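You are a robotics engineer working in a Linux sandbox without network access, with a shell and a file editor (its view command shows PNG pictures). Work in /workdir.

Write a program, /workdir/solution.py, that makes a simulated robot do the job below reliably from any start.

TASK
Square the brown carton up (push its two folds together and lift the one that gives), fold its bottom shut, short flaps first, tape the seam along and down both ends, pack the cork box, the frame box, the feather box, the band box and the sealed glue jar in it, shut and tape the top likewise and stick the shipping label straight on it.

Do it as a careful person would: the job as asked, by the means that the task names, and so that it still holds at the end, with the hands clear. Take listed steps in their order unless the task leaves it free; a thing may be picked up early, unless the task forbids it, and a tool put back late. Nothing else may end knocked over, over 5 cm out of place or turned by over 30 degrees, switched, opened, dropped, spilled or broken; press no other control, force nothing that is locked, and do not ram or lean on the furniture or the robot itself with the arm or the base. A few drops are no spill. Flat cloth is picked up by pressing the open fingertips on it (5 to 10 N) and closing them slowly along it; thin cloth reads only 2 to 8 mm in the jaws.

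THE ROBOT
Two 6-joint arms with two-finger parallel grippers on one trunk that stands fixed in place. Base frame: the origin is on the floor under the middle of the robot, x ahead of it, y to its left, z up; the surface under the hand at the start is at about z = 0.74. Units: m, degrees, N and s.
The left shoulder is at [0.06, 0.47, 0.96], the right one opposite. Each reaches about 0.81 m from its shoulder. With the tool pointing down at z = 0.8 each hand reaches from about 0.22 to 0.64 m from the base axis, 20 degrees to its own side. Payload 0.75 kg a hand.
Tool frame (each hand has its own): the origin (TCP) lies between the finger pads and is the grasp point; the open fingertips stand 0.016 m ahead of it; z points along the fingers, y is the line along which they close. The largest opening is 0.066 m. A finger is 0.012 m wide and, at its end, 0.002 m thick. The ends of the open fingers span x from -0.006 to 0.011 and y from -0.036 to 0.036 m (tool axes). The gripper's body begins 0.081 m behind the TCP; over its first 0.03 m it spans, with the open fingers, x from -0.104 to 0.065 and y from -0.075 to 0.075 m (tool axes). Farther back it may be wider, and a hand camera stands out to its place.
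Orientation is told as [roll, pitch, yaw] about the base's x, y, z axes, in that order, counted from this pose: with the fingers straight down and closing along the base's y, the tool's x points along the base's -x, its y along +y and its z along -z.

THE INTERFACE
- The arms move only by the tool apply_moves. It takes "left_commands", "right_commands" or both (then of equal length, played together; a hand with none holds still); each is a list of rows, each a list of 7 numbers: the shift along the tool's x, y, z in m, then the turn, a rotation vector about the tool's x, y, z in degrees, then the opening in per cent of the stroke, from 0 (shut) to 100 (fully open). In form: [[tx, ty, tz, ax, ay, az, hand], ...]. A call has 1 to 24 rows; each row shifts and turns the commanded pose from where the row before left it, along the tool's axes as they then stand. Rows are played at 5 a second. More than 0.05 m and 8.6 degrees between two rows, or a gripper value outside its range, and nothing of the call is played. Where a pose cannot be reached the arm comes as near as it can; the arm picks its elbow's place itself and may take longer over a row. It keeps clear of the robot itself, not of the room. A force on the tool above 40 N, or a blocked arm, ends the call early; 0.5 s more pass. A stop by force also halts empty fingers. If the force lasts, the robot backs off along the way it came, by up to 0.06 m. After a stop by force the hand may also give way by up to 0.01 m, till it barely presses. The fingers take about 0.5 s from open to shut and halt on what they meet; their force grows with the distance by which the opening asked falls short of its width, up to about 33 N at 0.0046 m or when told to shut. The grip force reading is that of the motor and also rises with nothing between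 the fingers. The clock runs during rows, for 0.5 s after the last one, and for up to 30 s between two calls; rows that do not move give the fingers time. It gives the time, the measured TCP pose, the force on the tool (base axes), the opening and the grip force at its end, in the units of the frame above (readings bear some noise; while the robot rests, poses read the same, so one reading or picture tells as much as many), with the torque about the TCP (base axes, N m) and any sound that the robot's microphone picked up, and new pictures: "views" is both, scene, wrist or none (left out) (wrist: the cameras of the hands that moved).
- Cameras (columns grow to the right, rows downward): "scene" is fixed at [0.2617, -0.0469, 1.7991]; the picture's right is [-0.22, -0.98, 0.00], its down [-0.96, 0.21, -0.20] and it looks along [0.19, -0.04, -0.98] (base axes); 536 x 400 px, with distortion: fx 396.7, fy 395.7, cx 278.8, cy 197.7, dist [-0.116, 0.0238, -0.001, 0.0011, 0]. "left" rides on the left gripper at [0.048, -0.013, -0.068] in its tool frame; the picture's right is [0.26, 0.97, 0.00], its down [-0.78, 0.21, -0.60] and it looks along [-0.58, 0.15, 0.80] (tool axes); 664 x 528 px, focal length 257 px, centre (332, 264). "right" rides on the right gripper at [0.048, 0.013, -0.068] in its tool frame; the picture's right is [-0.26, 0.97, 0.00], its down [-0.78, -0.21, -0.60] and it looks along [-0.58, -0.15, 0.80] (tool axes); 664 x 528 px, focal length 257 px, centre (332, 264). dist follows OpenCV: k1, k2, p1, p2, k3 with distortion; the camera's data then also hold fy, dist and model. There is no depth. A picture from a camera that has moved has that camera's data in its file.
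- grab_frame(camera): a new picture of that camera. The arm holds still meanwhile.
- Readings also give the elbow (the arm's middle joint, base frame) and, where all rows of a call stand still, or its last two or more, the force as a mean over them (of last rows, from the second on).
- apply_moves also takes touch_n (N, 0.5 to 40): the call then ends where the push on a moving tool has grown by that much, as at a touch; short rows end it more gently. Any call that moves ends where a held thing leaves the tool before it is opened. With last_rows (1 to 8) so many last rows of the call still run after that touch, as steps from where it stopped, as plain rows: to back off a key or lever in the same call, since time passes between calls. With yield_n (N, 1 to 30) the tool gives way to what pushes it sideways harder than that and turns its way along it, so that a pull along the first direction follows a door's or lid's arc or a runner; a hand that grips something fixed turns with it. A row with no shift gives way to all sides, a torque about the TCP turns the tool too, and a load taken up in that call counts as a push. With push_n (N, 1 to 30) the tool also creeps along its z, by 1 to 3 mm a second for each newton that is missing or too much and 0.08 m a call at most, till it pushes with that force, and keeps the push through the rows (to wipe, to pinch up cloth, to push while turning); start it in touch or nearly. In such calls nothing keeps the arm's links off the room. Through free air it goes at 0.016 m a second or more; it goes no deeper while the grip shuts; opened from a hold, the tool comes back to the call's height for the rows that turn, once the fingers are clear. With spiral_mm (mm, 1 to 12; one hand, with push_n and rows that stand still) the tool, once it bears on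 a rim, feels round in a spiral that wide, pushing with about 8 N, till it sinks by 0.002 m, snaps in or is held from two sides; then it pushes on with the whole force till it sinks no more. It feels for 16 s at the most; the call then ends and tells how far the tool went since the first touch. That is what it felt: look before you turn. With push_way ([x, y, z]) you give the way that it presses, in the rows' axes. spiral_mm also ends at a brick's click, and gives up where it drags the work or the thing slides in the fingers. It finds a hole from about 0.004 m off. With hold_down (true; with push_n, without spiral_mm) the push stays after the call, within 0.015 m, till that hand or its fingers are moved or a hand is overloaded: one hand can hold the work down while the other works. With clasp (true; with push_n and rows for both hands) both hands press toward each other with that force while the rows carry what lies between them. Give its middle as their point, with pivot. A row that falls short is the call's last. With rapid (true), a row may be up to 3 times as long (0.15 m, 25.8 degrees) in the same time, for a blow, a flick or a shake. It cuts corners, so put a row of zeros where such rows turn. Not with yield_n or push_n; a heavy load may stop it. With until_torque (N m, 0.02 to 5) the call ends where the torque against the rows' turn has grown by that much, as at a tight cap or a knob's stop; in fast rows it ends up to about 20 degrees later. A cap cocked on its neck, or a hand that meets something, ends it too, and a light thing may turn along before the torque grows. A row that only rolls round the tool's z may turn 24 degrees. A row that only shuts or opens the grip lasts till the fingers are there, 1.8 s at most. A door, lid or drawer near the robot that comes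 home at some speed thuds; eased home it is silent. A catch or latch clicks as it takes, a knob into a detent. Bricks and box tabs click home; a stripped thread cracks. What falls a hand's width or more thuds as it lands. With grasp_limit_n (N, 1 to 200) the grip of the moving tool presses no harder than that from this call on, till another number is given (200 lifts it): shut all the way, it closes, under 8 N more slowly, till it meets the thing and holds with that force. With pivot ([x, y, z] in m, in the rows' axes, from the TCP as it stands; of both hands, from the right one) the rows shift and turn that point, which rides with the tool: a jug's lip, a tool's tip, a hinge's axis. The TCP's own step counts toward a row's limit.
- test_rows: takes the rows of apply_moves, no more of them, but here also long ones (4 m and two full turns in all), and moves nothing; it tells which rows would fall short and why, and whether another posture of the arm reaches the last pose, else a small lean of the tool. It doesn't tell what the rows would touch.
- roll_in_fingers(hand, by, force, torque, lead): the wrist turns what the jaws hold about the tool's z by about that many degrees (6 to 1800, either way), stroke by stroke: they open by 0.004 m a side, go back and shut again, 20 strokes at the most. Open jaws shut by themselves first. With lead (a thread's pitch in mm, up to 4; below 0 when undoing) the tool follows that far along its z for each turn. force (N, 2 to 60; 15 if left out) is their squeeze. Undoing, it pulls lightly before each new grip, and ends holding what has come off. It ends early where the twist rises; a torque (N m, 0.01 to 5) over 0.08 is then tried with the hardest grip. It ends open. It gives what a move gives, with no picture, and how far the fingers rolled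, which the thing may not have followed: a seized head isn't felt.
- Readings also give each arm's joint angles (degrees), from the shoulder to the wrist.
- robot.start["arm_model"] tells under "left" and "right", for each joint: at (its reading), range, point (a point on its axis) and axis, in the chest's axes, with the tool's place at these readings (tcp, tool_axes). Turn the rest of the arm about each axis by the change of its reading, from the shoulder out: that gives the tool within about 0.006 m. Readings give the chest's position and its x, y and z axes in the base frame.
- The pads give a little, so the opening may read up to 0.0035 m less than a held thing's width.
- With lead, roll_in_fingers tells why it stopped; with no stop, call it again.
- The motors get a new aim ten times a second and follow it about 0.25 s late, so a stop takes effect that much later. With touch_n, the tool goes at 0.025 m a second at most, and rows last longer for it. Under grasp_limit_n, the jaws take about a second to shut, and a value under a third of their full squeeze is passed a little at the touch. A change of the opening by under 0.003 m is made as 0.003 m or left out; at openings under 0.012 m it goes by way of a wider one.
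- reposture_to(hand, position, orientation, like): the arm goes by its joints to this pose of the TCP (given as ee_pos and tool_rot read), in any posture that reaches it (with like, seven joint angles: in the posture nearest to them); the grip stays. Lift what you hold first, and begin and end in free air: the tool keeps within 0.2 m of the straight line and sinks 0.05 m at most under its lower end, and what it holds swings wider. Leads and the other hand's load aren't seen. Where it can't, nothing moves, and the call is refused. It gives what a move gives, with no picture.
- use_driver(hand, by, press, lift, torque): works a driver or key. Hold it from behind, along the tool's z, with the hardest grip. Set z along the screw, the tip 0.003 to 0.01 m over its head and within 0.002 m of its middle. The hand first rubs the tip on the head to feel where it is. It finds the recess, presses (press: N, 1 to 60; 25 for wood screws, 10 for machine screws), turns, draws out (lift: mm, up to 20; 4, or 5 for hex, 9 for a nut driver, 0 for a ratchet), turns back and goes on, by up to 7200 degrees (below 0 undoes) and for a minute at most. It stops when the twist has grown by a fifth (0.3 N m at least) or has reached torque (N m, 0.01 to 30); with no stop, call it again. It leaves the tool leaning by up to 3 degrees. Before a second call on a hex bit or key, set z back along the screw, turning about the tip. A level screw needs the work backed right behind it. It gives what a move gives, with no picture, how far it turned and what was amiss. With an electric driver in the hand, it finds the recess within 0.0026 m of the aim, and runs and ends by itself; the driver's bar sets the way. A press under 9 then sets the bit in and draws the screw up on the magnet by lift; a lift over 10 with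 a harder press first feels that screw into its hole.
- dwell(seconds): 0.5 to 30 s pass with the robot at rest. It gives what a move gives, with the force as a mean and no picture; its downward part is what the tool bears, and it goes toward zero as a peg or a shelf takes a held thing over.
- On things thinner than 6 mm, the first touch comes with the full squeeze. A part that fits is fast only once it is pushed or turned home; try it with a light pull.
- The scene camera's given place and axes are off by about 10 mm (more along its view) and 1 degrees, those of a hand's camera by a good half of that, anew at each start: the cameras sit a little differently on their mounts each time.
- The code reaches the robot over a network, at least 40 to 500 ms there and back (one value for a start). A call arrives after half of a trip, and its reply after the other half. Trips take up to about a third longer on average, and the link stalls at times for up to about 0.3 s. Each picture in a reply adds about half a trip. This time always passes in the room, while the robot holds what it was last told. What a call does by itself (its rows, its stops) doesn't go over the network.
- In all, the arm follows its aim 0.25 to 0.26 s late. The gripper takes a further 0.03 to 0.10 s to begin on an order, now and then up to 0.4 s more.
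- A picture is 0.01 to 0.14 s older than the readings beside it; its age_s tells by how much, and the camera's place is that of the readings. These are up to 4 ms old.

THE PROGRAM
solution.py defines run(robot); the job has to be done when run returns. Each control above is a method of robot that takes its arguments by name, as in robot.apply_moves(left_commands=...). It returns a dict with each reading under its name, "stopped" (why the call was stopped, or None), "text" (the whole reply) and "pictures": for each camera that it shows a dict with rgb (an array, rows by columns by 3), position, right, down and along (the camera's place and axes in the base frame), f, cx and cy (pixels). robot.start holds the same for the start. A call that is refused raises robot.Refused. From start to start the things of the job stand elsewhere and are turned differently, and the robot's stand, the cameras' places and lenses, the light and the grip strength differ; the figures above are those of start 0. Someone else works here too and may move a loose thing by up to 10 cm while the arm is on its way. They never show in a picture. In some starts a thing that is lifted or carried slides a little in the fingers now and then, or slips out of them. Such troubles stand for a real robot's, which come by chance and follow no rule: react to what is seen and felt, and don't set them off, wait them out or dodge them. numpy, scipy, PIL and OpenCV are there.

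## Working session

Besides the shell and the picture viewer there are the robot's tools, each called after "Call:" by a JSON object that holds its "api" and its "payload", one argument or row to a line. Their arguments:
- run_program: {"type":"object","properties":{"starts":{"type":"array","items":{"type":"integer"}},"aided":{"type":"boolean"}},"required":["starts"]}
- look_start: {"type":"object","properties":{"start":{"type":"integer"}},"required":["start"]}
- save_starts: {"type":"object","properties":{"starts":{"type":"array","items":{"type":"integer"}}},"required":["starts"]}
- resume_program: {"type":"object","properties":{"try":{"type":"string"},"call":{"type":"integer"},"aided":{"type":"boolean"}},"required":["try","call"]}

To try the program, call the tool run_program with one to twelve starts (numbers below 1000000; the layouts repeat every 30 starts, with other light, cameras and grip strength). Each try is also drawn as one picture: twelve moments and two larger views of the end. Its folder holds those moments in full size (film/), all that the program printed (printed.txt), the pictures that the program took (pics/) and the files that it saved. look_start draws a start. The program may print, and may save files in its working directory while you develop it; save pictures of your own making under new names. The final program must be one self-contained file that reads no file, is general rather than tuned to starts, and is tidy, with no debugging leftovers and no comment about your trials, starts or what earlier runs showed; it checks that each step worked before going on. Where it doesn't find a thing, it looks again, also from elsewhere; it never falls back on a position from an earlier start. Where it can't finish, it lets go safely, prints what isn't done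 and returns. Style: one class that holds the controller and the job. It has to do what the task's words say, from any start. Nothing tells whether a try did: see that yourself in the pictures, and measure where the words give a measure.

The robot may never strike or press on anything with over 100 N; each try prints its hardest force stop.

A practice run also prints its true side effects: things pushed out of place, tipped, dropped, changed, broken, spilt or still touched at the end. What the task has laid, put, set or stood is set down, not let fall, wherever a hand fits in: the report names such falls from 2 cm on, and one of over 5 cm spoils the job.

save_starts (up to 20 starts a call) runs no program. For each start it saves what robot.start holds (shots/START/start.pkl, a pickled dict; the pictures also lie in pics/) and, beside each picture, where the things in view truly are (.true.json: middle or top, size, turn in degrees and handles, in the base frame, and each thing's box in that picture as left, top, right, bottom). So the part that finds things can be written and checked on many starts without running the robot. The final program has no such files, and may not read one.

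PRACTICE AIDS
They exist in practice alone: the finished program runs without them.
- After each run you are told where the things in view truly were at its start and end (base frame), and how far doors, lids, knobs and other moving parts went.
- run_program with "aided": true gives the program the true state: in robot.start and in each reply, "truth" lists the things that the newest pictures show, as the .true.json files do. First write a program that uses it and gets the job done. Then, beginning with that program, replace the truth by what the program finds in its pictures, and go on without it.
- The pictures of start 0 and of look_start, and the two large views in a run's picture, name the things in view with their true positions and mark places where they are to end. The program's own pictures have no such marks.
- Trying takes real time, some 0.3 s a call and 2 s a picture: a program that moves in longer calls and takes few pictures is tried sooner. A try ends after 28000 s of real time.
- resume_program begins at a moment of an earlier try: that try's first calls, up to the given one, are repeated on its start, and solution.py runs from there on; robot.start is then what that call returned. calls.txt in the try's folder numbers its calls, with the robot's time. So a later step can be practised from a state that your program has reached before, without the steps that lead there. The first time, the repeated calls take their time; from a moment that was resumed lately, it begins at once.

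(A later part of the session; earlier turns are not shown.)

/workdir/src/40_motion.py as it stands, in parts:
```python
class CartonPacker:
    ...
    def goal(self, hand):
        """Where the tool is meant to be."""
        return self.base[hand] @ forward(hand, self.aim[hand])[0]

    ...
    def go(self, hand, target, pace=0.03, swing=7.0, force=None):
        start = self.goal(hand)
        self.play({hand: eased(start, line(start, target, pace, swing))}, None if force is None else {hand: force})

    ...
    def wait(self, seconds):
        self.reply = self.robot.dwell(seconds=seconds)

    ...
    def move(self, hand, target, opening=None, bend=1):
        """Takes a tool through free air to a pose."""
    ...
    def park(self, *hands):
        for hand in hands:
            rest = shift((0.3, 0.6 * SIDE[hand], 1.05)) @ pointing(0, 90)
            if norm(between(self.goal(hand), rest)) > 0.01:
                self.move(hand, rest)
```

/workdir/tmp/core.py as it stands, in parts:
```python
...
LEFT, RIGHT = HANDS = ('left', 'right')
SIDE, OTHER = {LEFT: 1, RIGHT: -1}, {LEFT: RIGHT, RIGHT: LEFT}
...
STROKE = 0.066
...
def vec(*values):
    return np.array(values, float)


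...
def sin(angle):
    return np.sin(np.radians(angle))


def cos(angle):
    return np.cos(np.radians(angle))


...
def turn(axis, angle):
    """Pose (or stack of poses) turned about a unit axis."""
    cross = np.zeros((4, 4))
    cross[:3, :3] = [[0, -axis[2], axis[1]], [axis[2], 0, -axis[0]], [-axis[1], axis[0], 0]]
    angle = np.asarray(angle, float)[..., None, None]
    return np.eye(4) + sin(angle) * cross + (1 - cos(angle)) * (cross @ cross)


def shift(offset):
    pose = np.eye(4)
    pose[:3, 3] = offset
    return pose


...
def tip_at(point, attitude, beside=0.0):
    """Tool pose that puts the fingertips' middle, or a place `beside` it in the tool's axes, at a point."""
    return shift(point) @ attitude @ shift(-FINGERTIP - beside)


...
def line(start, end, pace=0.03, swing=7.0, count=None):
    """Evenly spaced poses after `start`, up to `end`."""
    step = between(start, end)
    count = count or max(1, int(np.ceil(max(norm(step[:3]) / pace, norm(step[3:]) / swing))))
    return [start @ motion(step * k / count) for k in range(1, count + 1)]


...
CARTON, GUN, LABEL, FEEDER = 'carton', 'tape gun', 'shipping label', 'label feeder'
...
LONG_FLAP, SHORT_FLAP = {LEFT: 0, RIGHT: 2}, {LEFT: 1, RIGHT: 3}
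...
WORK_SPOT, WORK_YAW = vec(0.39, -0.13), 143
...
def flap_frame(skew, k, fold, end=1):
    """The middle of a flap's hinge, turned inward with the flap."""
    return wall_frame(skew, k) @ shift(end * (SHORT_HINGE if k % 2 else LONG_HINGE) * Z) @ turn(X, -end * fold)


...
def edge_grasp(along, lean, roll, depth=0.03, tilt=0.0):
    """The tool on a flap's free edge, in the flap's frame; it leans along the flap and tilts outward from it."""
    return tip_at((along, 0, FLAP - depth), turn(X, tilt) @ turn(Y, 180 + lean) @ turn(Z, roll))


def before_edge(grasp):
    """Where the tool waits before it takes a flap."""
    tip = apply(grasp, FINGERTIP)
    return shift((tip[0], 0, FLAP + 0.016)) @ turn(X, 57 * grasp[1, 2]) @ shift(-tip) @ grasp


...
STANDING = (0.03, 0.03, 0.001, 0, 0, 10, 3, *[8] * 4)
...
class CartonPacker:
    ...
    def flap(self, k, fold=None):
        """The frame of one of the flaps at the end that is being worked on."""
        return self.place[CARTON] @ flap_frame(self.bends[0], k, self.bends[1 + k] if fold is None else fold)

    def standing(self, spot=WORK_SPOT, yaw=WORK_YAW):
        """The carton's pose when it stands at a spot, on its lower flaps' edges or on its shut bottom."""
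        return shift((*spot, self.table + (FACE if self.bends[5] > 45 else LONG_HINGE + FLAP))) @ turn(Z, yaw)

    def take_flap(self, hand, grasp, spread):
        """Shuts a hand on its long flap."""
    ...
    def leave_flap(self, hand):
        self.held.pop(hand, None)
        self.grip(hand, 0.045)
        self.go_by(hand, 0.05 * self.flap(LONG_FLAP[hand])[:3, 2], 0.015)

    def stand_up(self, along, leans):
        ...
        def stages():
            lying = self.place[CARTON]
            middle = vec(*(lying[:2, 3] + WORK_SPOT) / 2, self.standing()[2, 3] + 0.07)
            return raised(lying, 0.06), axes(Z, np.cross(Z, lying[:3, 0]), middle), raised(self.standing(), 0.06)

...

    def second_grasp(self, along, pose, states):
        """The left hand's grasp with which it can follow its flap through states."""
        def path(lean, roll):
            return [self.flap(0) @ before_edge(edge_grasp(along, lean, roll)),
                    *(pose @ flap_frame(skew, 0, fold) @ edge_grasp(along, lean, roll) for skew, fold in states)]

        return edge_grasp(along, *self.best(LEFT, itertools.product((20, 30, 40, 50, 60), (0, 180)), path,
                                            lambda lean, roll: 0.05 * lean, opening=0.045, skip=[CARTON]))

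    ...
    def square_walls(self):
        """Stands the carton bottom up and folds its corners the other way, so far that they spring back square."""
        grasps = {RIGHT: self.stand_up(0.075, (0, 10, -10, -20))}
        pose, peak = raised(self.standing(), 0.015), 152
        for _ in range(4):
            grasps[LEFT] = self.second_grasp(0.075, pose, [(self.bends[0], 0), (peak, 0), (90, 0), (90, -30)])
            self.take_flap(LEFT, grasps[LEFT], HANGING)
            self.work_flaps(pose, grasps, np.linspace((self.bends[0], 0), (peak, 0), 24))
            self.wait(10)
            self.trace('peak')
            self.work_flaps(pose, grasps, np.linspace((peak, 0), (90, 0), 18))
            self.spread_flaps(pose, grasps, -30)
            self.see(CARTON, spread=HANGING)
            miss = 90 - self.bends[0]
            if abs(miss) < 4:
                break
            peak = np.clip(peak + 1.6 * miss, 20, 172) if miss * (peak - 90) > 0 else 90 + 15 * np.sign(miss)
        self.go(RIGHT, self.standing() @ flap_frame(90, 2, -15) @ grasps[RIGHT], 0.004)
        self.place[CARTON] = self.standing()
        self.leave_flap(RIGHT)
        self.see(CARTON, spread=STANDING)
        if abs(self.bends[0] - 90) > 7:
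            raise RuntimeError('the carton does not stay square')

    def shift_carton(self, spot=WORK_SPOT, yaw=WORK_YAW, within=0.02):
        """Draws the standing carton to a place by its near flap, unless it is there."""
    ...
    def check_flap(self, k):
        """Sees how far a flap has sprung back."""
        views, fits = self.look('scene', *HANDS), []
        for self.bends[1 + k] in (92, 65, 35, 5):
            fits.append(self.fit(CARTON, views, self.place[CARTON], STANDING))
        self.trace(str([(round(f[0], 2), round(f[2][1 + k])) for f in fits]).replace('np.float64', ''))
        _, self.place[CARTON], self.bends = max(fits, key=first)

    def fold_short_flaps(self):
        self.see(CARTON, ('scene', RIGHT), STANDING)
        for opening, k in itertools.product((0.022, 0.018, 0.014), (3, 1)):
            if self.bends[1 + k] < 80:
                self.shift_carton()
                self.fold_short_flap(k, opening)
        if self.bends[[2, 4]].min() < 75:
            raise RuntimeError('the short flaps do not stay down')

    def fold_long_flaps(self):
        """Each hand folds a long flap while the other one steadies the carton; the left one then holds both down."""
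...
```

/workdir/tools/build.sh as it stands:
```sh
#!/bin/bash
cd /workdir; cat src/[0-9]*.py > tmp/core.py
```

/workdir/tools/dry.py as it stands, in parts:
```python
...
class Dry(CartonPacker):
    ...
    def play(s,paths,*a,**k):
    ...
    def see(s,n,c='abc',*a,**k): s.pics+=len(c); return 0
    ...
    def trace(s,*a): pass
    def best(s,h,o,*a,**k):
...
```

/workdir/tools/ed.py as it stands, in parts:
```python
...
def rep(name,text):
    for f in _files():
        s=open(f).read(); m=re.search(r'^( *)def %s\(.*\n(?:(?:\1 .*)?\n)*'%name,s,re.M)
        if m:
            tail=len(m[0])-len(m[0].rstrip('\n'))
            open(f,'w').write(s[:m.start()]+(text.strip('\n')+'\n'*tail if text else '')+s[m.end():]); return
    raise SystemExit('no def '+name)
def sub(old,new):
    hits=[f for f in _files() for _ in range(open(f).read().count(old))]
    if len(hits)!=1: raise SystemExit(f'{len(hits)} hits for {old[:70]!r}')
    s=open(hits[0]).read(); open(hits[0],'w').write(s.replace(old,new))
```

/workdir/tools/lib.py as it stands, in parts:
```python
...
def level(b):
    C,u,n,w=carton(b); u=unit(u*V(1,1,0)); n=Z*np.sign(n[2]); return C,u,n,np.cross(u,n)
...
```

```bash
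cd /workdir; cat src/50_vision.py src/dev.py
```

```text
    # ------------------------------------------------------------------ seeing

    def look(self, *cameras):
        """New views from cameras, taken with the arms at rest."""
        hands = [hand for hand in HANDS if hand in cameras]
        if hands:
            self.play({hand: [self.goal(hand)] for hand in hands}, views='both' if 'scene' in cameras else 'wrist')
        pictures = (self.reply if hands else self.robot.grab_frame(camera='scene'))['pictures']
        views = []
        for camera in cameras:
            shot = pictures[camera]
            told = axes(vec(*shot['along']), vec(*shot['down']), shot['position'])
            views.append(self.situate({
                'camera': camera, 'rgb': np.asarray(shot['rgb'], np.uint8), 'lens': vec(*shot.get('dist', [0] * 5)),
                'matrix': np.array([[shot['f'], 0, shot['cx'] - 0.5],
                                    [0, shot.get('fy', shot['f']), shot['cy'] - 0.5], [0, 0, 1]]),
                'told': told if camera == 'scene' else np.linalg.solve(self.read_pose(camera), told),
                'read': {hand: self.joints(hand) - self.offset[hand] for hand in HANDS},
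                'gaps': {hand: self.gap(hand) for hand in HANDS}}))
        return views

    def camera_pose(self, view):
        camera = view['camera']
        pose = view['told'] @ self.mount[camera]
        if camera == 'scene':
            return pose
        return self.base[camera] @ forward(camera, view['read'][camera] + self.offset[camera])[0] @ pose

    def situate(self, view):
        """Adds the camera's true pose, its colour balance and the arms' places to a view."""
        arms = [arm_spheres(hand, (view['read'][hand] + self.offset[hand])[None], hand_spheres(view['gaps'][hand]))
                for hand in HANDS]
        centres, radii = np.vstack([arm[0][0] for arm in arms]), 1.3 * np.hstack([arm[1] for arm in arms]) + 0.006
        pose = self.camera_pose(view)
        outside = norm(centres - pose[:3, 3]) > radii + 0.01
        return {**view, 'pose': pose, 'gains': self.gains[view['camera']], 'arms': (centres[outside], radii[outside])}

    def aim_camera(self, hand, target, azimuth, slope=55, away=0.28):
        """Brings a hand's camera to where it sees a point clear of the fingers, looking about that way."""
        sight = vec(-0.15, 0.05 * SIDE[hand], 1)
        poses, costs = [], []
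        for swing, rise, stretch, roll in itertools.product((0, 25, -25, 50, -50, 80, -80), (0, 12, -12, -24),
                                                            (1, 1.3, 1.7), range(-90, 91, 30)):
            pose = shift(target) @ pointing(azimuth + swing, slope + rise, roll) @ shift(-away * stretch * Z)
            poses.append([pose @ np.linalg.inv(axes(sight, Y, (0.048, -0.012 * SIDE[hand], -0.068)))])
            costs.append(0.1 * abs(swing) + 0.2 * abs(rise) + 12 * (stretch - 1) + 0.02 * abs(roll))
        self.move(hand, poses[self.choose(hand, poses, np.array(costs), enough=30)[0]][0])

    def calibrate(self):
        """Finds the joints' offsets and the cameras' true places from many views of the table."""
        self.park(*HANDS)
        views = self.look('scene')
        for hand in HANDS:
            room, postures = self.gauge(hand), []
            while len(postures) < 13:
                point = self.random.uniform((0.28, -0.1, 0.94), (0.55, 0.45, 1.1)) * (1, SIDE[hand], 1)
                target = self.random.uniform((0.45, -0.2, 0.76), (0.7, 0.15, 0.76))
                roll = self.random.uniform(-30, 30) + 14 * (len(postures) - 6)
                q = self.posture(hand, axes(target - point, Y, point) @ turn(Z, roll) @ turn(Y, 25), 1)
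                if leeway(q) > 14 and room(q[None]).min() > 0.05:
                    postures.append(q)
            for q in postures:
                self.travel(hand, q)
                views += self.look(hand)
            self.park(hand)
        points = self.adjust(views)
        for camera in self.gains:
            pixels = np.vstack([view['rgb'][tinted(view, 'table') > 0.5] for view in views if view['camera'] == camera])
            self.gains[camera] = TABLE_GREEN / pixels.mean(0)
        return [self.situate({key: view[key] for key in view if key != 'table'}) for view in views], points

    def adjust(self, views):
        """Fits the arms' and cameras' errors to the features that the views share; gives the features' places."""
        seen_in, track, rays = feature_tracks(views)
        arm = np.r_[1, 1, 1, 2, 2, 3, [0.005] * 3, [0.6] * 3, [0.003] * 3, 0.4, 0.4, 0]
        spread = np.r_[arm, arm, 0.01, 0.01, 0.02, 1, 1, 1]

        def solve(x, weights):
            errors = x * spread
            for hand, (offset, mount, base) in zip(HANDS, errors[:36].reshape(2, 3, 6)):
                self.offset[hand], self.mount[hand] = offset, motion(mount)
                self.base[hand] = shift(shoulder(hand)) @ motion(base) @ shift(-shoulder(hand))
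            self.mount['scene'] = motion(errors[36:])
            return triangulate(np.array([self.camera_pose(view) for view in views])[seen_in], track, rays, weights)

        x, weights = np.zeros(len(spread)), np.ones(len(track))
        for tolerance in 0.004 * vec(30, 20, 10, 6, 4, 3, 2, 1.5, 1, 1, 1, 1):
            for _ in range(4):
                _, miss, depth = solve(x, weights)
                trust = 1 / (1 + (norm(miss) / tolerance) ** 2)
                weights = (trust / np.maximum(depth, 0.1)) ** 2
            scale, miss = trust[:, None] / (1.5 * tolerance), solve(x, weights)[1]
            slopes = np.array([((solve(x + 0.01 * e, weights)[1] - miss) * scale).ravel() * 100 for e in np.eye(len(x))])
            x -= np.linalg.solve(slopes @ slopes.T + np.eye(len(x)), slopes @ (miss * scale).ravel() + x)
        points, miss, _ = solve(x, weights)
        if np.median(norm(miss)) > 0.003:
            raise RuntimeError('the views do not agree on where the cameras are')
        return points[np.bincount(track, norm(miss) < 0.003) >= 4]

    def fit(self, name, views, pose, spread, frame=None, reaches=(0.03, 0.02, 0.012, 0.006, 0.004, 0.003)):
        """Fits a thing's outline to views; gives the share of it that is confirmed, its pose and its bends.

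        `spread` tells how far each of these may be off: shift and turn in `frame`, then the carton's bends.
        """
        spread = np.pad(np.asarray(spread, float), (0, 15 - len(spread)))
        free = np.flatnonzero(spread)
        frame = shift(pose[:3, 3]) if frame is None else frame
        inner, others = np.linalg.solve(frame, pose), self.obstacles([name])

        def model(x):
            step = np.zeros(15)
            step[free] = x * spread[free]
            moved, bends = frame @ motion(step) @ inner, self.bends + step[6:]
            return {colour: moved @ boxes for colour, boxes in self.parts(name, bends).items()}, moved, bends

        x, share = np.zeros(len(free)), 0.0
        samples = {colour: edge_points(boxes, 0.009 if name in (CARTON, GUN) else 0.005)
                   for colour, boxes in self.parts(name).items() if colour}
        for reach in reaches:
            parts, nudged = model(x)[0], [model(x + 0.001 * e)[0] for e in np.eye(len(x))]
            normal, pull, confirmed, total = np.eye(len(x)), -x, 0, 8
            for colour, (index, places, _) in samples.items():
                screens = np.concatenate([others, *(boxes for key, boxes in parts.items() if key != colour)])
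                moved = np.array([on_boxes(other[colour], index, places) for other in nudged])
                for view in views:
                    chosen, pixels, normals = outline(view, parts[colour], samples[colour], screens)
                    if len(chosen) < 4:
                        continue
                    size = norm(moved[0, chosen] - view['pose'][:3, 3]).mean() / view['matrix'][0, 0]
                    span = int(np.clip(reach / size, 3, 40))
                    miss, clarity = nearest_edges(view, colour, pixels, normals, span)
                    slopes = ((project(view, moved[:, chosen]) - pixels) * normals).sum(-1) * 1000
                    weights = np.where(clarity > 0.2, clarity, 0) / (1 + (3 * miss / span) ** 2) ** 2 * 2 / span
                    normal, pull = normal + (slopes * weights) @ slopes.T, pull + slopes @ (weights * miss)
                    confirmed += ((clarity > 0.2) & (np.abs(miss) < max(1.3, 0.002 / size))).sum()
                    total += len(chosen)
            x, share = x + np.linalg.solve(normal, pull), confirmed / total
        return (share, *model(x)[1:])

    def search(self, name, views, stance, yaws, spread):
        """The best fit of a thing anywhere on the table; `stance` is its pose over the origin before any yaw."""
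        parts, scores = self.parts(name), np.zeros((len(yaws), *GRID.shape[:2]))
        for colour in filter(None, parts):
            votes = top_view(views, colour, (stance @ parts[colour])[:, 2, 3].mean(), np.array(self.fixtures))
            for score, yaw in zip(scores, yaws):
                inside = footprint(turn(Z, yaw) @ stance @ parts[colour])
                ring = cv2.dilate(inside, np.ones((7, 7))) - inside
                score += cv2.filter2D(votes, -1, inside / inside.sum() - ring / ring.sum(), borderType=0)
        best = (0.0, None, None)
        for _ in range(6):
            k, i, j = np.unravel_index(scores.argmax(), scores.shape)
            scores[max(k - 2, 0):k + 3, norm(GRID - GRID[i, j]) < 0.04] = 0
            scores[:, norm(GRID - GRID[i, j]) < 0.04] *= 0.7
            best = max(best, self.fit(name, views, shift(GRID[i, j]) @ turn(Z, yaws[k]) @ stance, spread), key=first)
            if best[0] > 0.7:
                break
        return best

    def stances(self, name):
        """The ways in which a thing may rest on the table, each with the yaws that tell its poses apart."""
        if name == CARTON and name in self.place:
            return [(shift(self.place[name][:3, 3] * (-1, -1, 0)) @ self.place[name], np.arange(-60, 61, 10))]
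        rest = shift((self.table + RESTING[name]) * Z)
        if name == CARTON:
            return [(rest @ turn(X, 90), np.arange(-170, 0, 10))]
        return [(rest, np.arange(-180, 180, 10) if name == GUN else np.arange(-90, 90, 180 if name == JAR else 10))]

    def find(self, name, views, spread=ON_TABLE):
        """Brings a thing's place up to date from views, wherever it now is; tells whether it was seen."""
        found = self.fit(name, views, self.place[name], spread) if name in self.place else (0.0,)
        for stance, yaws in self.stances(name):
            if found[0] < 0.6:
                found = max(found, self.search(name, views, stance, yaws, spread), key=first)
        if found[0] >= 0.5:
            _, self.place[name], self.bends = found
            if name == LABEL:
                self.place[FEEDER] = self.place[LABEL]
        return found[0] >= 0.5

    def see(self, name, cameras=('scene', *HANDS), spread=ON_TABLE):
        """Looks at a thing, if need be from elsewhere; tells how far it is from where it was thought to be."""
        before = self.place.get(name, np.eye(4))
        if self.find(name, self.look(*cameras), spread):
            step = between(before, self.place[name])
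            return norm(step[:3]) + 0.001 * norm(step[3:]) * (name != JAR)
        free = [hand for hand in HANDS if not (self.force[hand].any() or self.clamped(hand))]
        self.stand_back(*free)
        views = self.look('scene')
        for hand, target in itertools.product(free, (vec(0.42, 0, 0), vec(0.48, 0.28, 0))):
            self.aim_camera(hand, target * (1, SIDE[hand], 1) + self.table * Z, -45 * SIDE[hand], away=0.35)
            views += self.look(hand)
            self.park(hand)
        if not self.find(name, views, spread):
            raise RuntimeError(f'the {name} is not to be seen')
        return np.inf

    def review(self):
        """Checks from above that the loose things are still where they were."""
        views = self.look('scene')
        for name in (GUN, LABEL, *GOODS):
            if name not in self.packed and name not in [held for held, _ in self.held.values()]:
                points = wireframe(self.place[name] @ self.body(name))
                if in_sight(views[0], points, self.obstacles([name])).mean() > 0.7:
                    if self.fit(name, views, self.place[name], np.multiply(ON_TABLE, 0.001), reaches=(0.008,))[0] < 0.35:
                        self.find(name, views)

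    def survey(self):
        """Calibrates, then finds the table and everything on it."""
        views, points = self.calibrate()
        self.unknown = []
        names = (CARTON, LABEL, GUN, *GOODS)
        missing = [name for name in names if not self.find(name, views, (0.03, 0.03, 0.01, 0, 0, 15))]
        if len(missing) == len(names):
            raise RuntimeError('nothing is to be seen on the table')
        self.table = np.percentile([self.place[n][2, 3] - RESTING[n] for n in names if n not in missing], 70)
        for name in self.place:
            self.place[name][2, 3] = self.table + RESTING.get(name, RESTING[LABEL])
        green = top_view(views, 'table', self.table, self.obstacles()) > 0.5
        self.edges = vec(GRID[green.sum(1) > 30, 0, 0].min(), GRID[0, green.sum(0) > 20, 1].max())
        self.fence_off(points[(np.abs(points - (0.78, -0.1, self.table + 0.19)) < (0.22, 0.5, 0.1)).all(1)])
        for name in missing:
            self.see(name)
        self.fixtures.append(block((0.5, self.place[GUN][1, 3] - 0.36, self.table), (0.6, 0.4, 0.16)))

    def fence_off(self, points):
        """Makes an obstacle of the board that stands behind the work, from the features on it."""
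        if len(points) < 15:
            return
        terms = np.c_[np.ones(len(points)), points[:, 1:]]
        plane = vec(np.median(points[:, 0]), 0, 0)
        for tolerance in np.geomspace(0.06, 0.01, 12):
            trust = 1 / (1 + ((terms @ plane - points[:, 0]) / tolerance) ** 2)
            plane = np.linalg.lstsq(terms * trust[:, None], points[:, 0] * trust, rcond=None)[0]
        right, left = np.percentile(points[trust > 0.5, 1], (2, 98)) + (-0.08, 0.03)
        middle = vec(0, (right + left) / 2, self.table + 0.13)
        middle[0] = plane @ (1, *middle[1:])
        self.fixtures.append(axes(vec(1, *-plane[1:]), Y, middle) @ block(0.05 * Z, (0.32, left - right, 0.1)))


import pickle, time, traceback, zlib
np.set_printoptions(precision=3, suppress=True, linewidth=200)
F = lambda v, k=1: ','.join('%.0f' % (x * k) for x in v)
TRUE = {CARTON: 'brown carton', GUN: 'red tape gun', JAR: 'sealed glue jar'}


class Spy:
    def __init__(s, robot):
        s.r, s.start, s.Refused, s.n, s.T, s.hist = robot, robot.start, robot.Refused, 0, {}, []

    def __getattr__(s, name):
        def call(**k):
            r = getattr(s.r, name)(**k); s.n += 1
            if r.get('truth'): s.T = {t['name']: t for t in r['truth']}
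            s.hist.append((s.n, {a: b for a, b in r.items() if a != 'pictures'}, dict(s.P.aim), [f.name for f in traceback.extract_stack()][-8:]))
            x = [l[:160] for l in r['text'].split('\n') if not l.startswith(('time_s', 'left_', 'right_', 'chest', 'left joints allow', 'right joints allow'))]
            if x and name != 'grab_frame': print('  NOTE', s.n, x)
            return r
        return call


class Dev(CartonPacker):
    sh = np.zeros(3); views = []; fits = []; marks = {}

    def true_carton(s):
        T = {k.replace('brown carton ', ''): t for k, t in s.robot.T.items() if 'brown carton' in k}
        a = [180 - t['now'] if k == 'back wall' else t['now'] for k, t in T.items() if 'wall' in k]
        if len(T) < 4 or not a: return None
        d, o = vec(cos(a[0]), 0, sin(a[0])), vec(sin(a[0]), 0, -cos(a[0])); A, P = [], []
        W = {'front': -.075 * d - .00175 * Z, 'back': .075 * d + .00175 * Z, 'left': -.105 * X - .00175 * o, 'right': .105 * X + .00175 * o}
        for k, t in T.items():
            w = k.split()
            if k == 'brown carton': A.append(W['front']); P.append(t['centre'])
            elif w[-1] == 'wall': A.append(W[w[0]]); P.append(t['centre'])
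            elif w[-1] == 'flap': A.append(W[w[0]] + Y * (.0505 if w[0] in ('front', 'back') else .047) * (1 if w[1] == 'top' else -1)); P.append(t['pivot'])
        A, P = np.array(A), np.array(P); R = Rotation.align_vectors(P - P.mean(0), A - A.mean(0))[0].as_matrix()
        return P.mean(0) - R @ A.mean(0) + s.sh, R, a[0], ' '.join(k[0] + k.split()[1][0] + '%.0f' % t['now'] for k, t in sorted(T.items(), key=lambda x: x[0].split()[1:2]) if 'flap' in k and abs(t['now']) > 2)

    def err(s, name):
        p = s.pose_of(name)
        if name == CARTON:
            t = s.true_carton()
            if not t: return '?'
            return f'at {F(t[0], 1e3)}/{bearing(t[1][:, 0]):.0f} nz{np.degrees(np.arcsin(t[1][2, 1])):.0f} err {F(p[:3, 3] - t[0], 1e3)}/{wrap(bearing(p[:3, 0]) - bearing(t[1][:, 0]), 180):.1f} sq {t[2]:.0f}({s.bends[0]:.0f}) {t[3]}'
        t = s.robot.T.get(TRUE.get(name, name))
        if not t: return '?'
        return f"err {F(apply(p, vec(-.1405, .0495, 0) * (name == GUN)) - t['centre'] - s.sh, 1e3)}/{wrap(bearing(p[:3, 0]) - t['yaw'], 90) * (name != JAR):.0f}" + f" tilt{t['tilt']}" * bool(t['tilt'])

    def trace(s, tag='', name=CARTON):
        if not isinstance(s.robot, Spy): return
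        if s.err(name) == '?' and 'truth' in s.robot.start: s.robot.grab_frame(camera='scene')
        print(' ', s.robot.n, tag, s.err(name), *[h[0] + ' e' + F(s.tool(h)[:3, 3] - s.goal(h)[:3, 3], 1e3) + ' F' + F(s.reply[h + '_ft_force']) for h in HANDS if abs(s.goal(h)[1, 3]) < .55])

    def look(s, *c):
        V = super().look(*c)
        for v in V: v['id'] = len(s.views); s.views.append({**v, 'n': s.robot.n, 'rgb': cv2.imencode('.png', v['rgb'])[1], 'truth': s.robot.T})
        return V

    def state(s): return pickle.dumps({k: v for k, v in s.__dict__.items() if k not in ('robot', 'reply')})

    def fit(s, name, views, *a, **k):
        r = super().fit(name, views, *a, **k); s.share = r[0]
        s.fits.append((s.robot.n, name, [v['id'] for v in views], a, k, r, s.state())); return r

    def see(s, name, *a, **k):
        n = len(s.fits); r = super().see(name, *a, **k)
        print(' ', s.robot.n, 'see', name[:5], 'sh%.2f x%d d%.0f' % (s.share, len(s.fits) - n, r * 1e3), s.err(name)); return r

    def survey(s):
        super().survey(); T = {k: t for v in s.views for k, t in v['truth'].items()}
        if T:
            s.sh = np.mean([s.place[n][:3, 3] - T[TRUE.get(n, n)]['centre'] for n in (*GOODS, LABEL)], 0); s.robot.T = T
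            print('  sh', F(s.sh, 1e3), 'edges', s.edges, *[n[:3] + ' ' + s.err(n) for n in s.place if n != FEEDER])


def run(robot):
    spy = Spy(robot); spy.P = P = Dev(spy); k0 = 0
    if globals().get('STATE'):
        k0, spy.n, st = pickle.loads(zlib.decompress(STATE)); P.__dict__.update(pickle.loads(st))
    try:
        if 'main' in globals(): k0 = k = main(P) or 99
        for k, (what, step) in list(enumerate(P.steps()))[k0:]:
            P.marks[k] = (k, spy.n, P.state())
            if k >= globals().get('STOP', 99): break
            print('STEP', k, what, 'call', spy.n, time.strftime('%X'), 'cpu %d' % time.process_time(), 'pics', len(P.views)); P.attempt(step) if globals().get('RETRY') else step()
        else: P.marks[k + 1] = (k + 1, spy.n, P.state()); print('ALL DONE', spy.n)
    except Exception as e:
        print('ERR', spy.n, repr(e)[:200], [f'{f.name}:{f.lineno}' for f in traceback.extract_tb(e.__traceback__)][1:])
    print('END', time.strftime('%X'), 'cpu %d' % time.process_time(), 'pics', len(P.views)); pickle.dump(P.marks, open('marks.pkl', 'wb')); pickle.dump((P.views, P.fits, spy.hist), open('log.pkl', 'wb')); print(' ' * 2500)
```

```bash
cd /workdir; cat tools/dry.py tools/mk.sh tools/ex.sh tools/ed.py tools/out.sh
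```

```text
"""dry.py first_step last_step [layouts]: kinematic dry run with perfect perception"""
import os; os.environ['OMP_NUM_THREADS']=os.environ['OPENBLAS_NUM_THREADS']='1'
import sys,pickle,traceback,time,copy; sys.path.insert(0,'/workdir/tmp')
import core
from core import *
np.set_printoptions(precision=3,suppress=True,linewidth=200)
VERB=int(os.environ.get('V',0))
class Dry(CartonPacker):
    def __init__(s,k):
        class R: start={}; reposture_to=dwell=lambda *a,**k:{}
        s.aim={h:inverse(h,shift((0.3,0.6*SIDE[h],1.05))@pointing(0,90),1) for h in HANDS}
        super().__init__(R()); s.__dict__.update(pickle.load(open('/workdir/tmp/layouts.pkl','rb'))[k]); s.unknown=[]; s.out=[]; s.calls=s.pics=0; s.g={}
    def read_pose(s,h): return forward(h,s.aim[h])[0]
    def joints(s,h): return s.aim[h]
    def gap(s,h): return s.g.get(h,.002) if s.opening[h]==0 else s.opening[h]
    def pick(s,h,n,g,w,*a,**k): s.g[h]=w; r=super().pick(h,n,g,w,*a,**k); del s.g[h]; s.out.append(h[0]+':'+n[:3]); return r
    def command(s,h,q,f): s.aim[h]=q; return np.eye(4)
    def send(s,rows,**k): s.sent={h:np.eye(4) for h in HANDS}; s.calls+=1+len(rows)//24
    def play(s,paths,*a,**k):
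        st=[f for f in traceback.extract_stack() if f.name not in('play','go','go_by','touch','press','grip','trim','go_both')][-1]
        for h,p in paths.items():
            q=s.posture(h,np.array(p)); m=leeway(q).min()
            if m<3: s.note(f'LEE {st.name}:{st.lineno} {h[0]} {m:.0f} {q[leeway(q).argmin()].round()}')
            elif st.name!='travel':
                r=s.gauge(h,None,[n for n in (*GOODS,GUN,LABEL,FEEDER) if n!=FEEDER and distance(s.goal(h)[None,:3,3],s.place[n]@s.body(n)).min()<.075]+s.packed,True)(q[::-3]).min(0); r[-2]+=.004
                if h in s.held or st.name=='push_short_flap': r[-14:-1]+=1
                if r.min()<-.002: s.note(f'HIT {st.name}:{st.lineno} {h[0]} {r.min()*1e3:.0f} {r.argmin()-len(r)}')
        super().play(paths,*a,**k)
    def note(s,t):
        if not any(o.split()[:2]==t.split()[:2] for o in s.out): s.out.append(t)
    def look(s,*c): s.pics+=len(c); return []
    def see(s,n,c='abc',*a,**k): s.pics+=len(c); return 0
    def fit(s,n,v,p,*a,**k): return 1,p,s.bends
    def review(s): s.pics+=1
    def check_grip(s,h): s.pics+=1
    def trace(s,*a): pass
    def best(s,h,o,*a,**k):
        o=list(o)
        if VERB>1 and traceback.extract_stack()[-2].name==os.environ.get('FN'):
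            room=s.gauge(h,k.get('opening'),k.get('skip',()),True); R=[]
            for x in o:
                q=s.posture(h,np.array(a[0](*x)),k.get('bend',1)); l=leeway(q); g=room(np.nan_to_num(q)); i,j=np.unravel_index(g.argmin(),g.shape)
                R.append((-min(l.min(),1e3*g.min())+99*(np.abs(np.diff(q,axis=0,prepend=q[:1])).max()>150),f'{x} lee {l.min():.0f}@{l.argmin()} {q[l.argmin()].round()} room {g.min()*1e3:.0f}@{i} box {j},{j-g.shape[1]}'))
            for r in sorted(R)[:int(os.environ.get('TOP',4))]: print(h,r[1])
        r=super().best(h,o,*a,**k)
        if VERB: s.out.append(str(r).replace(" ",""))
        return r
def one(k):
    P=Dry(k); t=time.time(); f=f'/workdir/tmp/dry/{k}_%d.pkl'
    try:
        if A>1: P.__dict__.update(pickle.load(open(f%A,'rb')))
        for i,(w,step) in list(enumerate(P.steps()))[A:B+1]:
            step(); pickle.dump({a:b for a,b in P.__dict__.items() if a not in('robot','out')},open(f%(i+1),'wb'))
    except Exception as e: P.out.append(f'ERR {e!r} '+' '.join(f'{f.name}:{f.lineno}' for f in traceback.extract_tb(e.__traceback__)[1:]))
    c=P.place[CARTON]; return f'{k} {time.time()-t:.0f}s c{P.calls} p{P.pics} ({c[0,3]:.2f},{c[1,3]:.2f},{bearing(c[:3,0]):.0f}) '+' '.join(P.out)
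if __name__=='__main__':
    import multiprocessing as mp; os.makedirs('/workdir/tmp/dry',exist_ok=True); A,B=map(int,sys.argv[1:3])
    for l in mp.Pool(2).imap(one,list(map(int,sys.argv[3:])) or range(30)): print(l[:int(os.environ.get('W',260))])
#!/bin/bash
# mk.sh [stop] [run step]   (env RETRY=1)
cd /workdir; tools/build.sh; cat tmp/core.py src/dev.py > solution.py; echo "STOP=${1:-99}; RETRY=${RETRY:-0}" >> solution.py
if [ -n "$2" ]; then python3 -c "
import pickle,zlib,sys
m=pickle.load(open('runs/$2/marks.pkl','rb'))[$3]; print('STATE=',repr(zlib.compress(pickle.dumps(m)))); print('resume at call',m[1],file=sys.stderr)" >> solution.py; fi
python3 -m py_compile solution.py
#!/bin/bash
# ex.sh run call file.py : resume at a call where a fit was made, run main(P) of the file
cd /workdir; tools/build.sh; cat tmp/core.py src/dev.py $3 > solution.py
python3 -c "
import pickle,zlib,sys
F=pickle.load(open('runs/$1/log.pkl','rb'))[1]; f=[f for f in F if f[0]<=$2][-1]; st=pickle.loads(f[6])
if f[1] in st['place'] and f[5][0]>.5: st['place'][f[1]]=f[5][1]; st['bends']=f[5][2]
print('STATE=',repr(zlib.compress(pickle.dumps((0,f[0],pickle.dumps(st)))))); print('resume at call',f[0],file=sys.stderr)" >> solution.py
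python3 -m py_compile solution.py
"""rep(file, name, text): replace a def (method or function) by name;  sub(file, old, new)"""
import re,glob
def _files(): return sorted(glob.glob('/workdir/src/[0-9]*.py'))+['/workdir/src/dev.py']*bool(glob.glob('/workdir/src/dev.py'))
def rep(name,text):
    for f in _files():
        s=open(f).read(); m=re.search(r'^( *)def %s\(.*\n(?:(?:\1 .*)?\n)*'%name,s,re.M)
        if m:
            tail=len(m[0])-len(m[0].rstrip('\n'))
            open(f,'w').write(s[:m.start()]+(text.strip('\n')+'\n'*tail if text else '')+s[m.end():]); return
    raise SystemExit('no def '+name)
def sub(old,new):
    hits=[f for f in _files() for _ in range(open(f).read().count(old))]
    if len(hits)!=1: raise SystemExit(f'{len(hits)} hits for {old[:70]!r}')
    s=open(hits[0]).read(); open(hits[0],'w').write(s.replace(old,new))
#!/bin/bash
# out.sh [grep pattern] [width] : printed.txt of the last run call
cd /workdir; n=$(ls runs | tail -1 | cut -d_ -f1); for d in runs/${N:-$n}_*; do echo "== $d"; sed 's/ *$//' $d/printed.txt | grep -E "${1:-.}" | cut -c1-${2:-200}; done
```

```bash
cd /workdir; tools/build.sh; V=1 W=900 python3 tools/dry.py 3 4 0 28 1
```

```text
0 0s c99 p45 (0.39,-0.13,143) (20,180) (20,0) HIT fold_short_flap:1480 r -13 -4 HIT fold_short_flap:1483 r -15 -4 HIT fold_short_flap:1487 r -8 -4 (50,0) HIT take_flap:1333 l -14 -13 HIT take_flap:1334 l -14 -13 HIT take_flap:1335 l -14 -13 ERR RuntimeError('the right hand has no room to work') fold_short_flaps:1506 fold_short_flap:1473 best:45 best:720
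28 0s c82 p38 (0.39,-0.13,143) (20,180) (20,0) HIT fold_short_flap:1480 r -13 -4 HIT fold_short_flap:1483 r -15 -4 HIT fold_short_flap:1487 r -8 -4 (50,0) HIT take_flap:1333 l -14 -13 HIT take_flap:1334 l -14 -13 HIT take_flap:1335 l -14 -13 ERR RuntimeError('the right hand has no room to work') fold_short_flaps:1506 fold_short_flap:1473 best:45 best:720
1 0s c117 p52 (0.39,-0.13,143) (20,180) (20,0) HIT fold_short_flap:1480 r -13 -4 HIT fold_short_flap:1483 r -15 -4 HIT fold_short_flap:1487 r -8 -4 (50,0) HIT take_flap:1333 l -14 -13 HIT take_flap:1334 l -14 -13 HIT take_flap:1335 l -14 -13 ERR RuntimeError('the right hand has no room to work') fold_short_flaps:1506 fold_short_flap:1473 best:45 best:720
```

```bash
cd /workdir; cat > tmp/e.py <<'EOF'
import sys; sys.path.insert(0,'tools')
from ed import *
rep('second_grasp','''
    def flap_grasp(self, hand, along, pose, states):
        """The grasp with which a hand can follow its long flap through states."""
        def path(lean, roll):
            return [self.flap(k) @ before_edge(edge_grasp(along, lean, roll)),
                    *(pose @ flap_frame(skew, k, fold) @ edge_grasp(along, lean, roll) for skew, fold in states)]

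        k = LONG_FLAP[hand]
        return edge_grasp(along, *self.best(hand, itertools.product((20, 30, 40, 50, 60), (0, 180)), path,
                                            lambda lean, roll: 0.05 * lean, opening=0.045, skip=[CARTON]))
''')
sub("self.second_grasp(0.075, pose,","self.flap_grasp(LEFT, 0.075, pose,")
rep('fold_short_flap','''
    def fold_short_flap(self, hand, opening):
        """Folds a short flap in and pinches it to its wall, so that it springs back no higher than level.

        The other hand holds its long flap; pushing close to that one keeps the walls from racking.
        """
        def at(inward, height, lean, tilt, roll):
            spot = np.interp(inward, (0.025, 0.052), (0.045, 0.08 * sin(lean))), inward, height
            attitude = turn(X, max(tilt, 3 + 100 * min(height, 0.06))) @ turn(Y, 180 - lean) @ turn(Z, roll)
            return self.flap(k, 0) @ tip_at(spot, attitude, cos(roll) * STROKE / 2 * Y)

        def path(*hold):
            arc = [(0.06 * sin(fold), 0.06 * cos(fold)) for fold in range(-15, 61, 5)]
            down = np.linspace((0.052, 0.03), (0.048, -0.03 + 0.03 * sin(hold[1])), 10)
            return [at(*place, *hold) for place in ((-0.018, 0.1), (-0.017, 0.085), (-0.016, 0.07), *arc, *down)]

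        k, other = SHORT_FLAP[hand], OTHER[hand]
        self.park(hand)
        self.take_flap(other, self.flap_grasp(other, 0.06, self.place[CARTON], []), STANDING)
        before, self.bends[1 + k] = self.bends[1 + k], 120
        hold = self.best(hand, itertools.product((20, 12, 28), (0, 7, 14), (0, 180)), lambda *hold: path(*hold)[::4],
                         lambda lean, tilt, roll: 0.3 * tilt, opening=STROKE)
        self.bends[1 + k] = before
        self.move(hand, path(*hold)[0], STROKE)
        self.see(CARTON, ('scene', hand), STANDING)
        *way, deep = path(*hold)
        self.play({hand: way[:13]})
        self.trace('short')
        self.play({hand: [*way[13:], deep]})
        for gap in np.linspace(STROKE, opening, 4)[1:]:
            self.opening[hand] = gap
            self.go(hand, deep @ shift(cos(hold[2]) * (gap / 2 - 0.018) * Y), 0.003)
        self.wait(5)
        self.trace('pinch')
        self.opening[hand] = 0.05
        self.play({hand: [*line(self.goal(hand), deep, 0.008), *way[:-10:-1], at(0.052, 0.05, *hold),
                          at(0.052, 0.08, *hold)]})
        self.bends[1 + k] = 90
        self.leave_flap(other)
        self.check_flap(k)
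''')
rep('fold_short_flaps','''
    def fold_short_flaps(self):
        self.see(CARTON, ('scene', RIGHT), STANDING)
        for opening, hand in itertools.product((0.022, 0.018, 0.014), HANDS):
            if self.bends[1 + SHORT_FLAP[hand]] < 80:
                self.shift_carton()
                self.fold_short_flap(hand, opening)
        if self.bends[[2, 4]].min() < 75:
            raise RuntimeError('the short flaps do not stay down')
''')
EOF
python3 tmp/e.py; tools/build.sh; V=2 FN=fold_short_flap W=900 python3 tools/dry.py 3 4 0; V=2 FN=stand_up TOP=6 python3 tools/dry.py 2 2 7
```

```text
0 2s c170 p78 (0.39,-0.13,143) (20,0) (28,0,0) HIT fold_short_flap:1483 l -13 -10 HIT fold_short_flap:1486 l -15 -10 HIT fold_short_flap:1490 l -11 -10 (20,180) (20,0,0) (20,0) (28,0,0) (20,180) (20,0,0) (20,0) (28,0,0) (20,180) (20,0,0) ERR RuntimeError('the short flaps do not stay down') fold_short_flaps:1511
right (-10, 0, 0) lee -99@6 [38. nan nan nan nan nan] room -1@0 box 0,-46
right (-10, 0, 16) lee -99@6 [38. nan nan nan nan nan] room 63@2 box 0,-46
right (-10, 0, 22) lee -99@6 [38. nan nan nan nan nan] room 63@2 box 0,-46
right (-10, 0, 8) lee -99@6 [38. nan nan nan nan nan] room 35@1 box 0,-46
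right (-10, 180, 0) lee -99@6 [37. nan nan nan nan nan] room -1@0 box 0,-46
right (-10, 180, 16) lee -99@6 [37. nan nan nan nan nan] room 63@2 box 0,-46
7 0s c35 p17 (0.51,-0.10,-85) ERR RuntimeError('the right hand has no room to work') square_walls:1404 stand_up:1360 best:45 best:720
```

```bash
cd /workdir; cat > tmp/e.py <<'EOF'
import sys; sys.path.insert(0,'tools')
from ed import *
sub("middle = vec(*(lying[:2, 3] + WORK_SPOT) / 2, self.standing()[2, 3] + 0.07)","middle = self.standing()[:3, 3] + (0.02, -0.03, 0.07)")
EOF
python3 tmp/e.py; sed -i 's/return 1,p,s.bends$/return 1,p,s.bends.copy()/; s/st.name==.push_short_flap./st.name=="fold_short_flap"/' tools/dry.py; tools/build.sh; V=1 W=330 python3 tools/dry.py 1 2; V=1 W=1200 python3 tools/dry.py 3 4 0
```

```text
0 10s c80 p34 (0.39,-0.13,143) l:cor (120,) (-10,0,16) (40,180)
1 20s c99 p41 (0.39,-0.13,143) l:cor l:fra (120,) (-10,0,16) (40,180)
2 21s c100 p41 (0.39,-0.13,143) r:fra l:cor (120,) (-10,0,16) (40,180)
3 19s c95 p41 (0.39,-0.13,143) l:cor l:glu (120,) (-10,0,8) (40,180)
4 12s c80 p34 (0.39,-0.13,143) l:cor (120,) (-10,0,8) (40,180)
5 4s c66 p27 (0.39,-0.13,143) (120,) (-10,0,8) (40,180)
6 26s c114 p48 (0.39,-0.13,143) l:cor r:fra l:glu (120,) (-10,0,16) (40,180)
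7 3s c63 p27 (0.39,-0.13,143) (120,) (-20,0,8) (40,180)
8 11s c81 p34 (0.39,-0.13,143) l:cor (120,) (-10,0,8) (40,180)
9 10s c79 p34 (0.39,-0.13,143) l:cor (120,) (-10,0,8) (40,180)
10 14s c80 p34 (0.39,-0.13,143) l:fea (120,) (-10,0,16) (40,180)
11 5s c64 p27 (0.39,-0.13,143) (120,) (-20,0,8) (40,180)
12 21s c94 p41 (0.39,-0.13,143) r:fra l:cor (120,) (-10,0,8) (40,180)
13 5s c64 p27 (0.39,-0.13,143) (120,) (-10,0,8) (40,180)
14 6s c66 p27 (0.39,-0.13,143) (120,) (-10,0,16) (40,180)
15 21s c95 p41 (0.39,-0.13,143) l:cor LEE pick:1040 r 1 [ 35.  69.  43.  54.  56. -91.] LEE pick:1041 r 1 [ 35.  69.  43.  54.  56. -91.] LEE pick:1047 r 2 [ 35.  68.  44.  53.  56. -90.] r:fra (120,) (-10,0,8) (40,180)
16 11s c81 p34 (0.39,-0.13,143) l:cor (120,) (-10,0,16) (40,180)
17 4s c63 p27 (0.39,-0.13,143) (120,) (-20,0,8) (40,180)
18 5s c63 p27 (0.39,-0.13,143) (120,) (-10,0,16) (40,180)
19 3s c53 p22 (0.39,-0.13,143) (-20,0,8) (40,180)
20 3s c62 p27 (0.39,-0.13,143) (120,) (-10,0,16) (40,180)
21 12s c79 p34 (0.39,-0.13,143) l:cor (120,) (-10,0,16) (40,180)
22 10s c81 p34 (0.39,-0.13,143) l:cor (120,) (-10,0,16) (40,180)
23 17s c95 p41 (0.39,-0.13,143) l:cor r:fra (120,) (-10,0,8) (40,180)
24 8s c83 p34 (0.39,-0.13,143) r:ban (120,) (-10,0,8) (40,180)
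25 3s c63 p27 (0.39,-0.13,143) (120,) (-10,0,16) (40,180)
26 10s c80 p34 (0.39,-0.13,143) l:cor (120,) (-10,0,8) (40,180)
27 15s c96 p41 (0.39,-0.13,143) l:cor r:fra (120,) (-10,0,16) (40,180)
28 3s c63 p27 (0.39,-0.13,143) (120,) (-10,0,16) (40,180)
29 16s c92 p41 (0.39,-0.13,143) l:glu l:fra (120,) (-10,0,16) (40,180)
0 2s c185 p67 (0.39,-0.13,143) (20,0) (28,0,0) (20,180) (20,0,0) (-1,) (1,) HIT fold_long_flaps:1535 r -9 -7 HIT fold_long_flaps:1537 r -9 -7 r:tap (125,45)
```

```bash
cd /workdir; tools/mk.sh 99 080_start0 2
```

```text
resume at call 139
```

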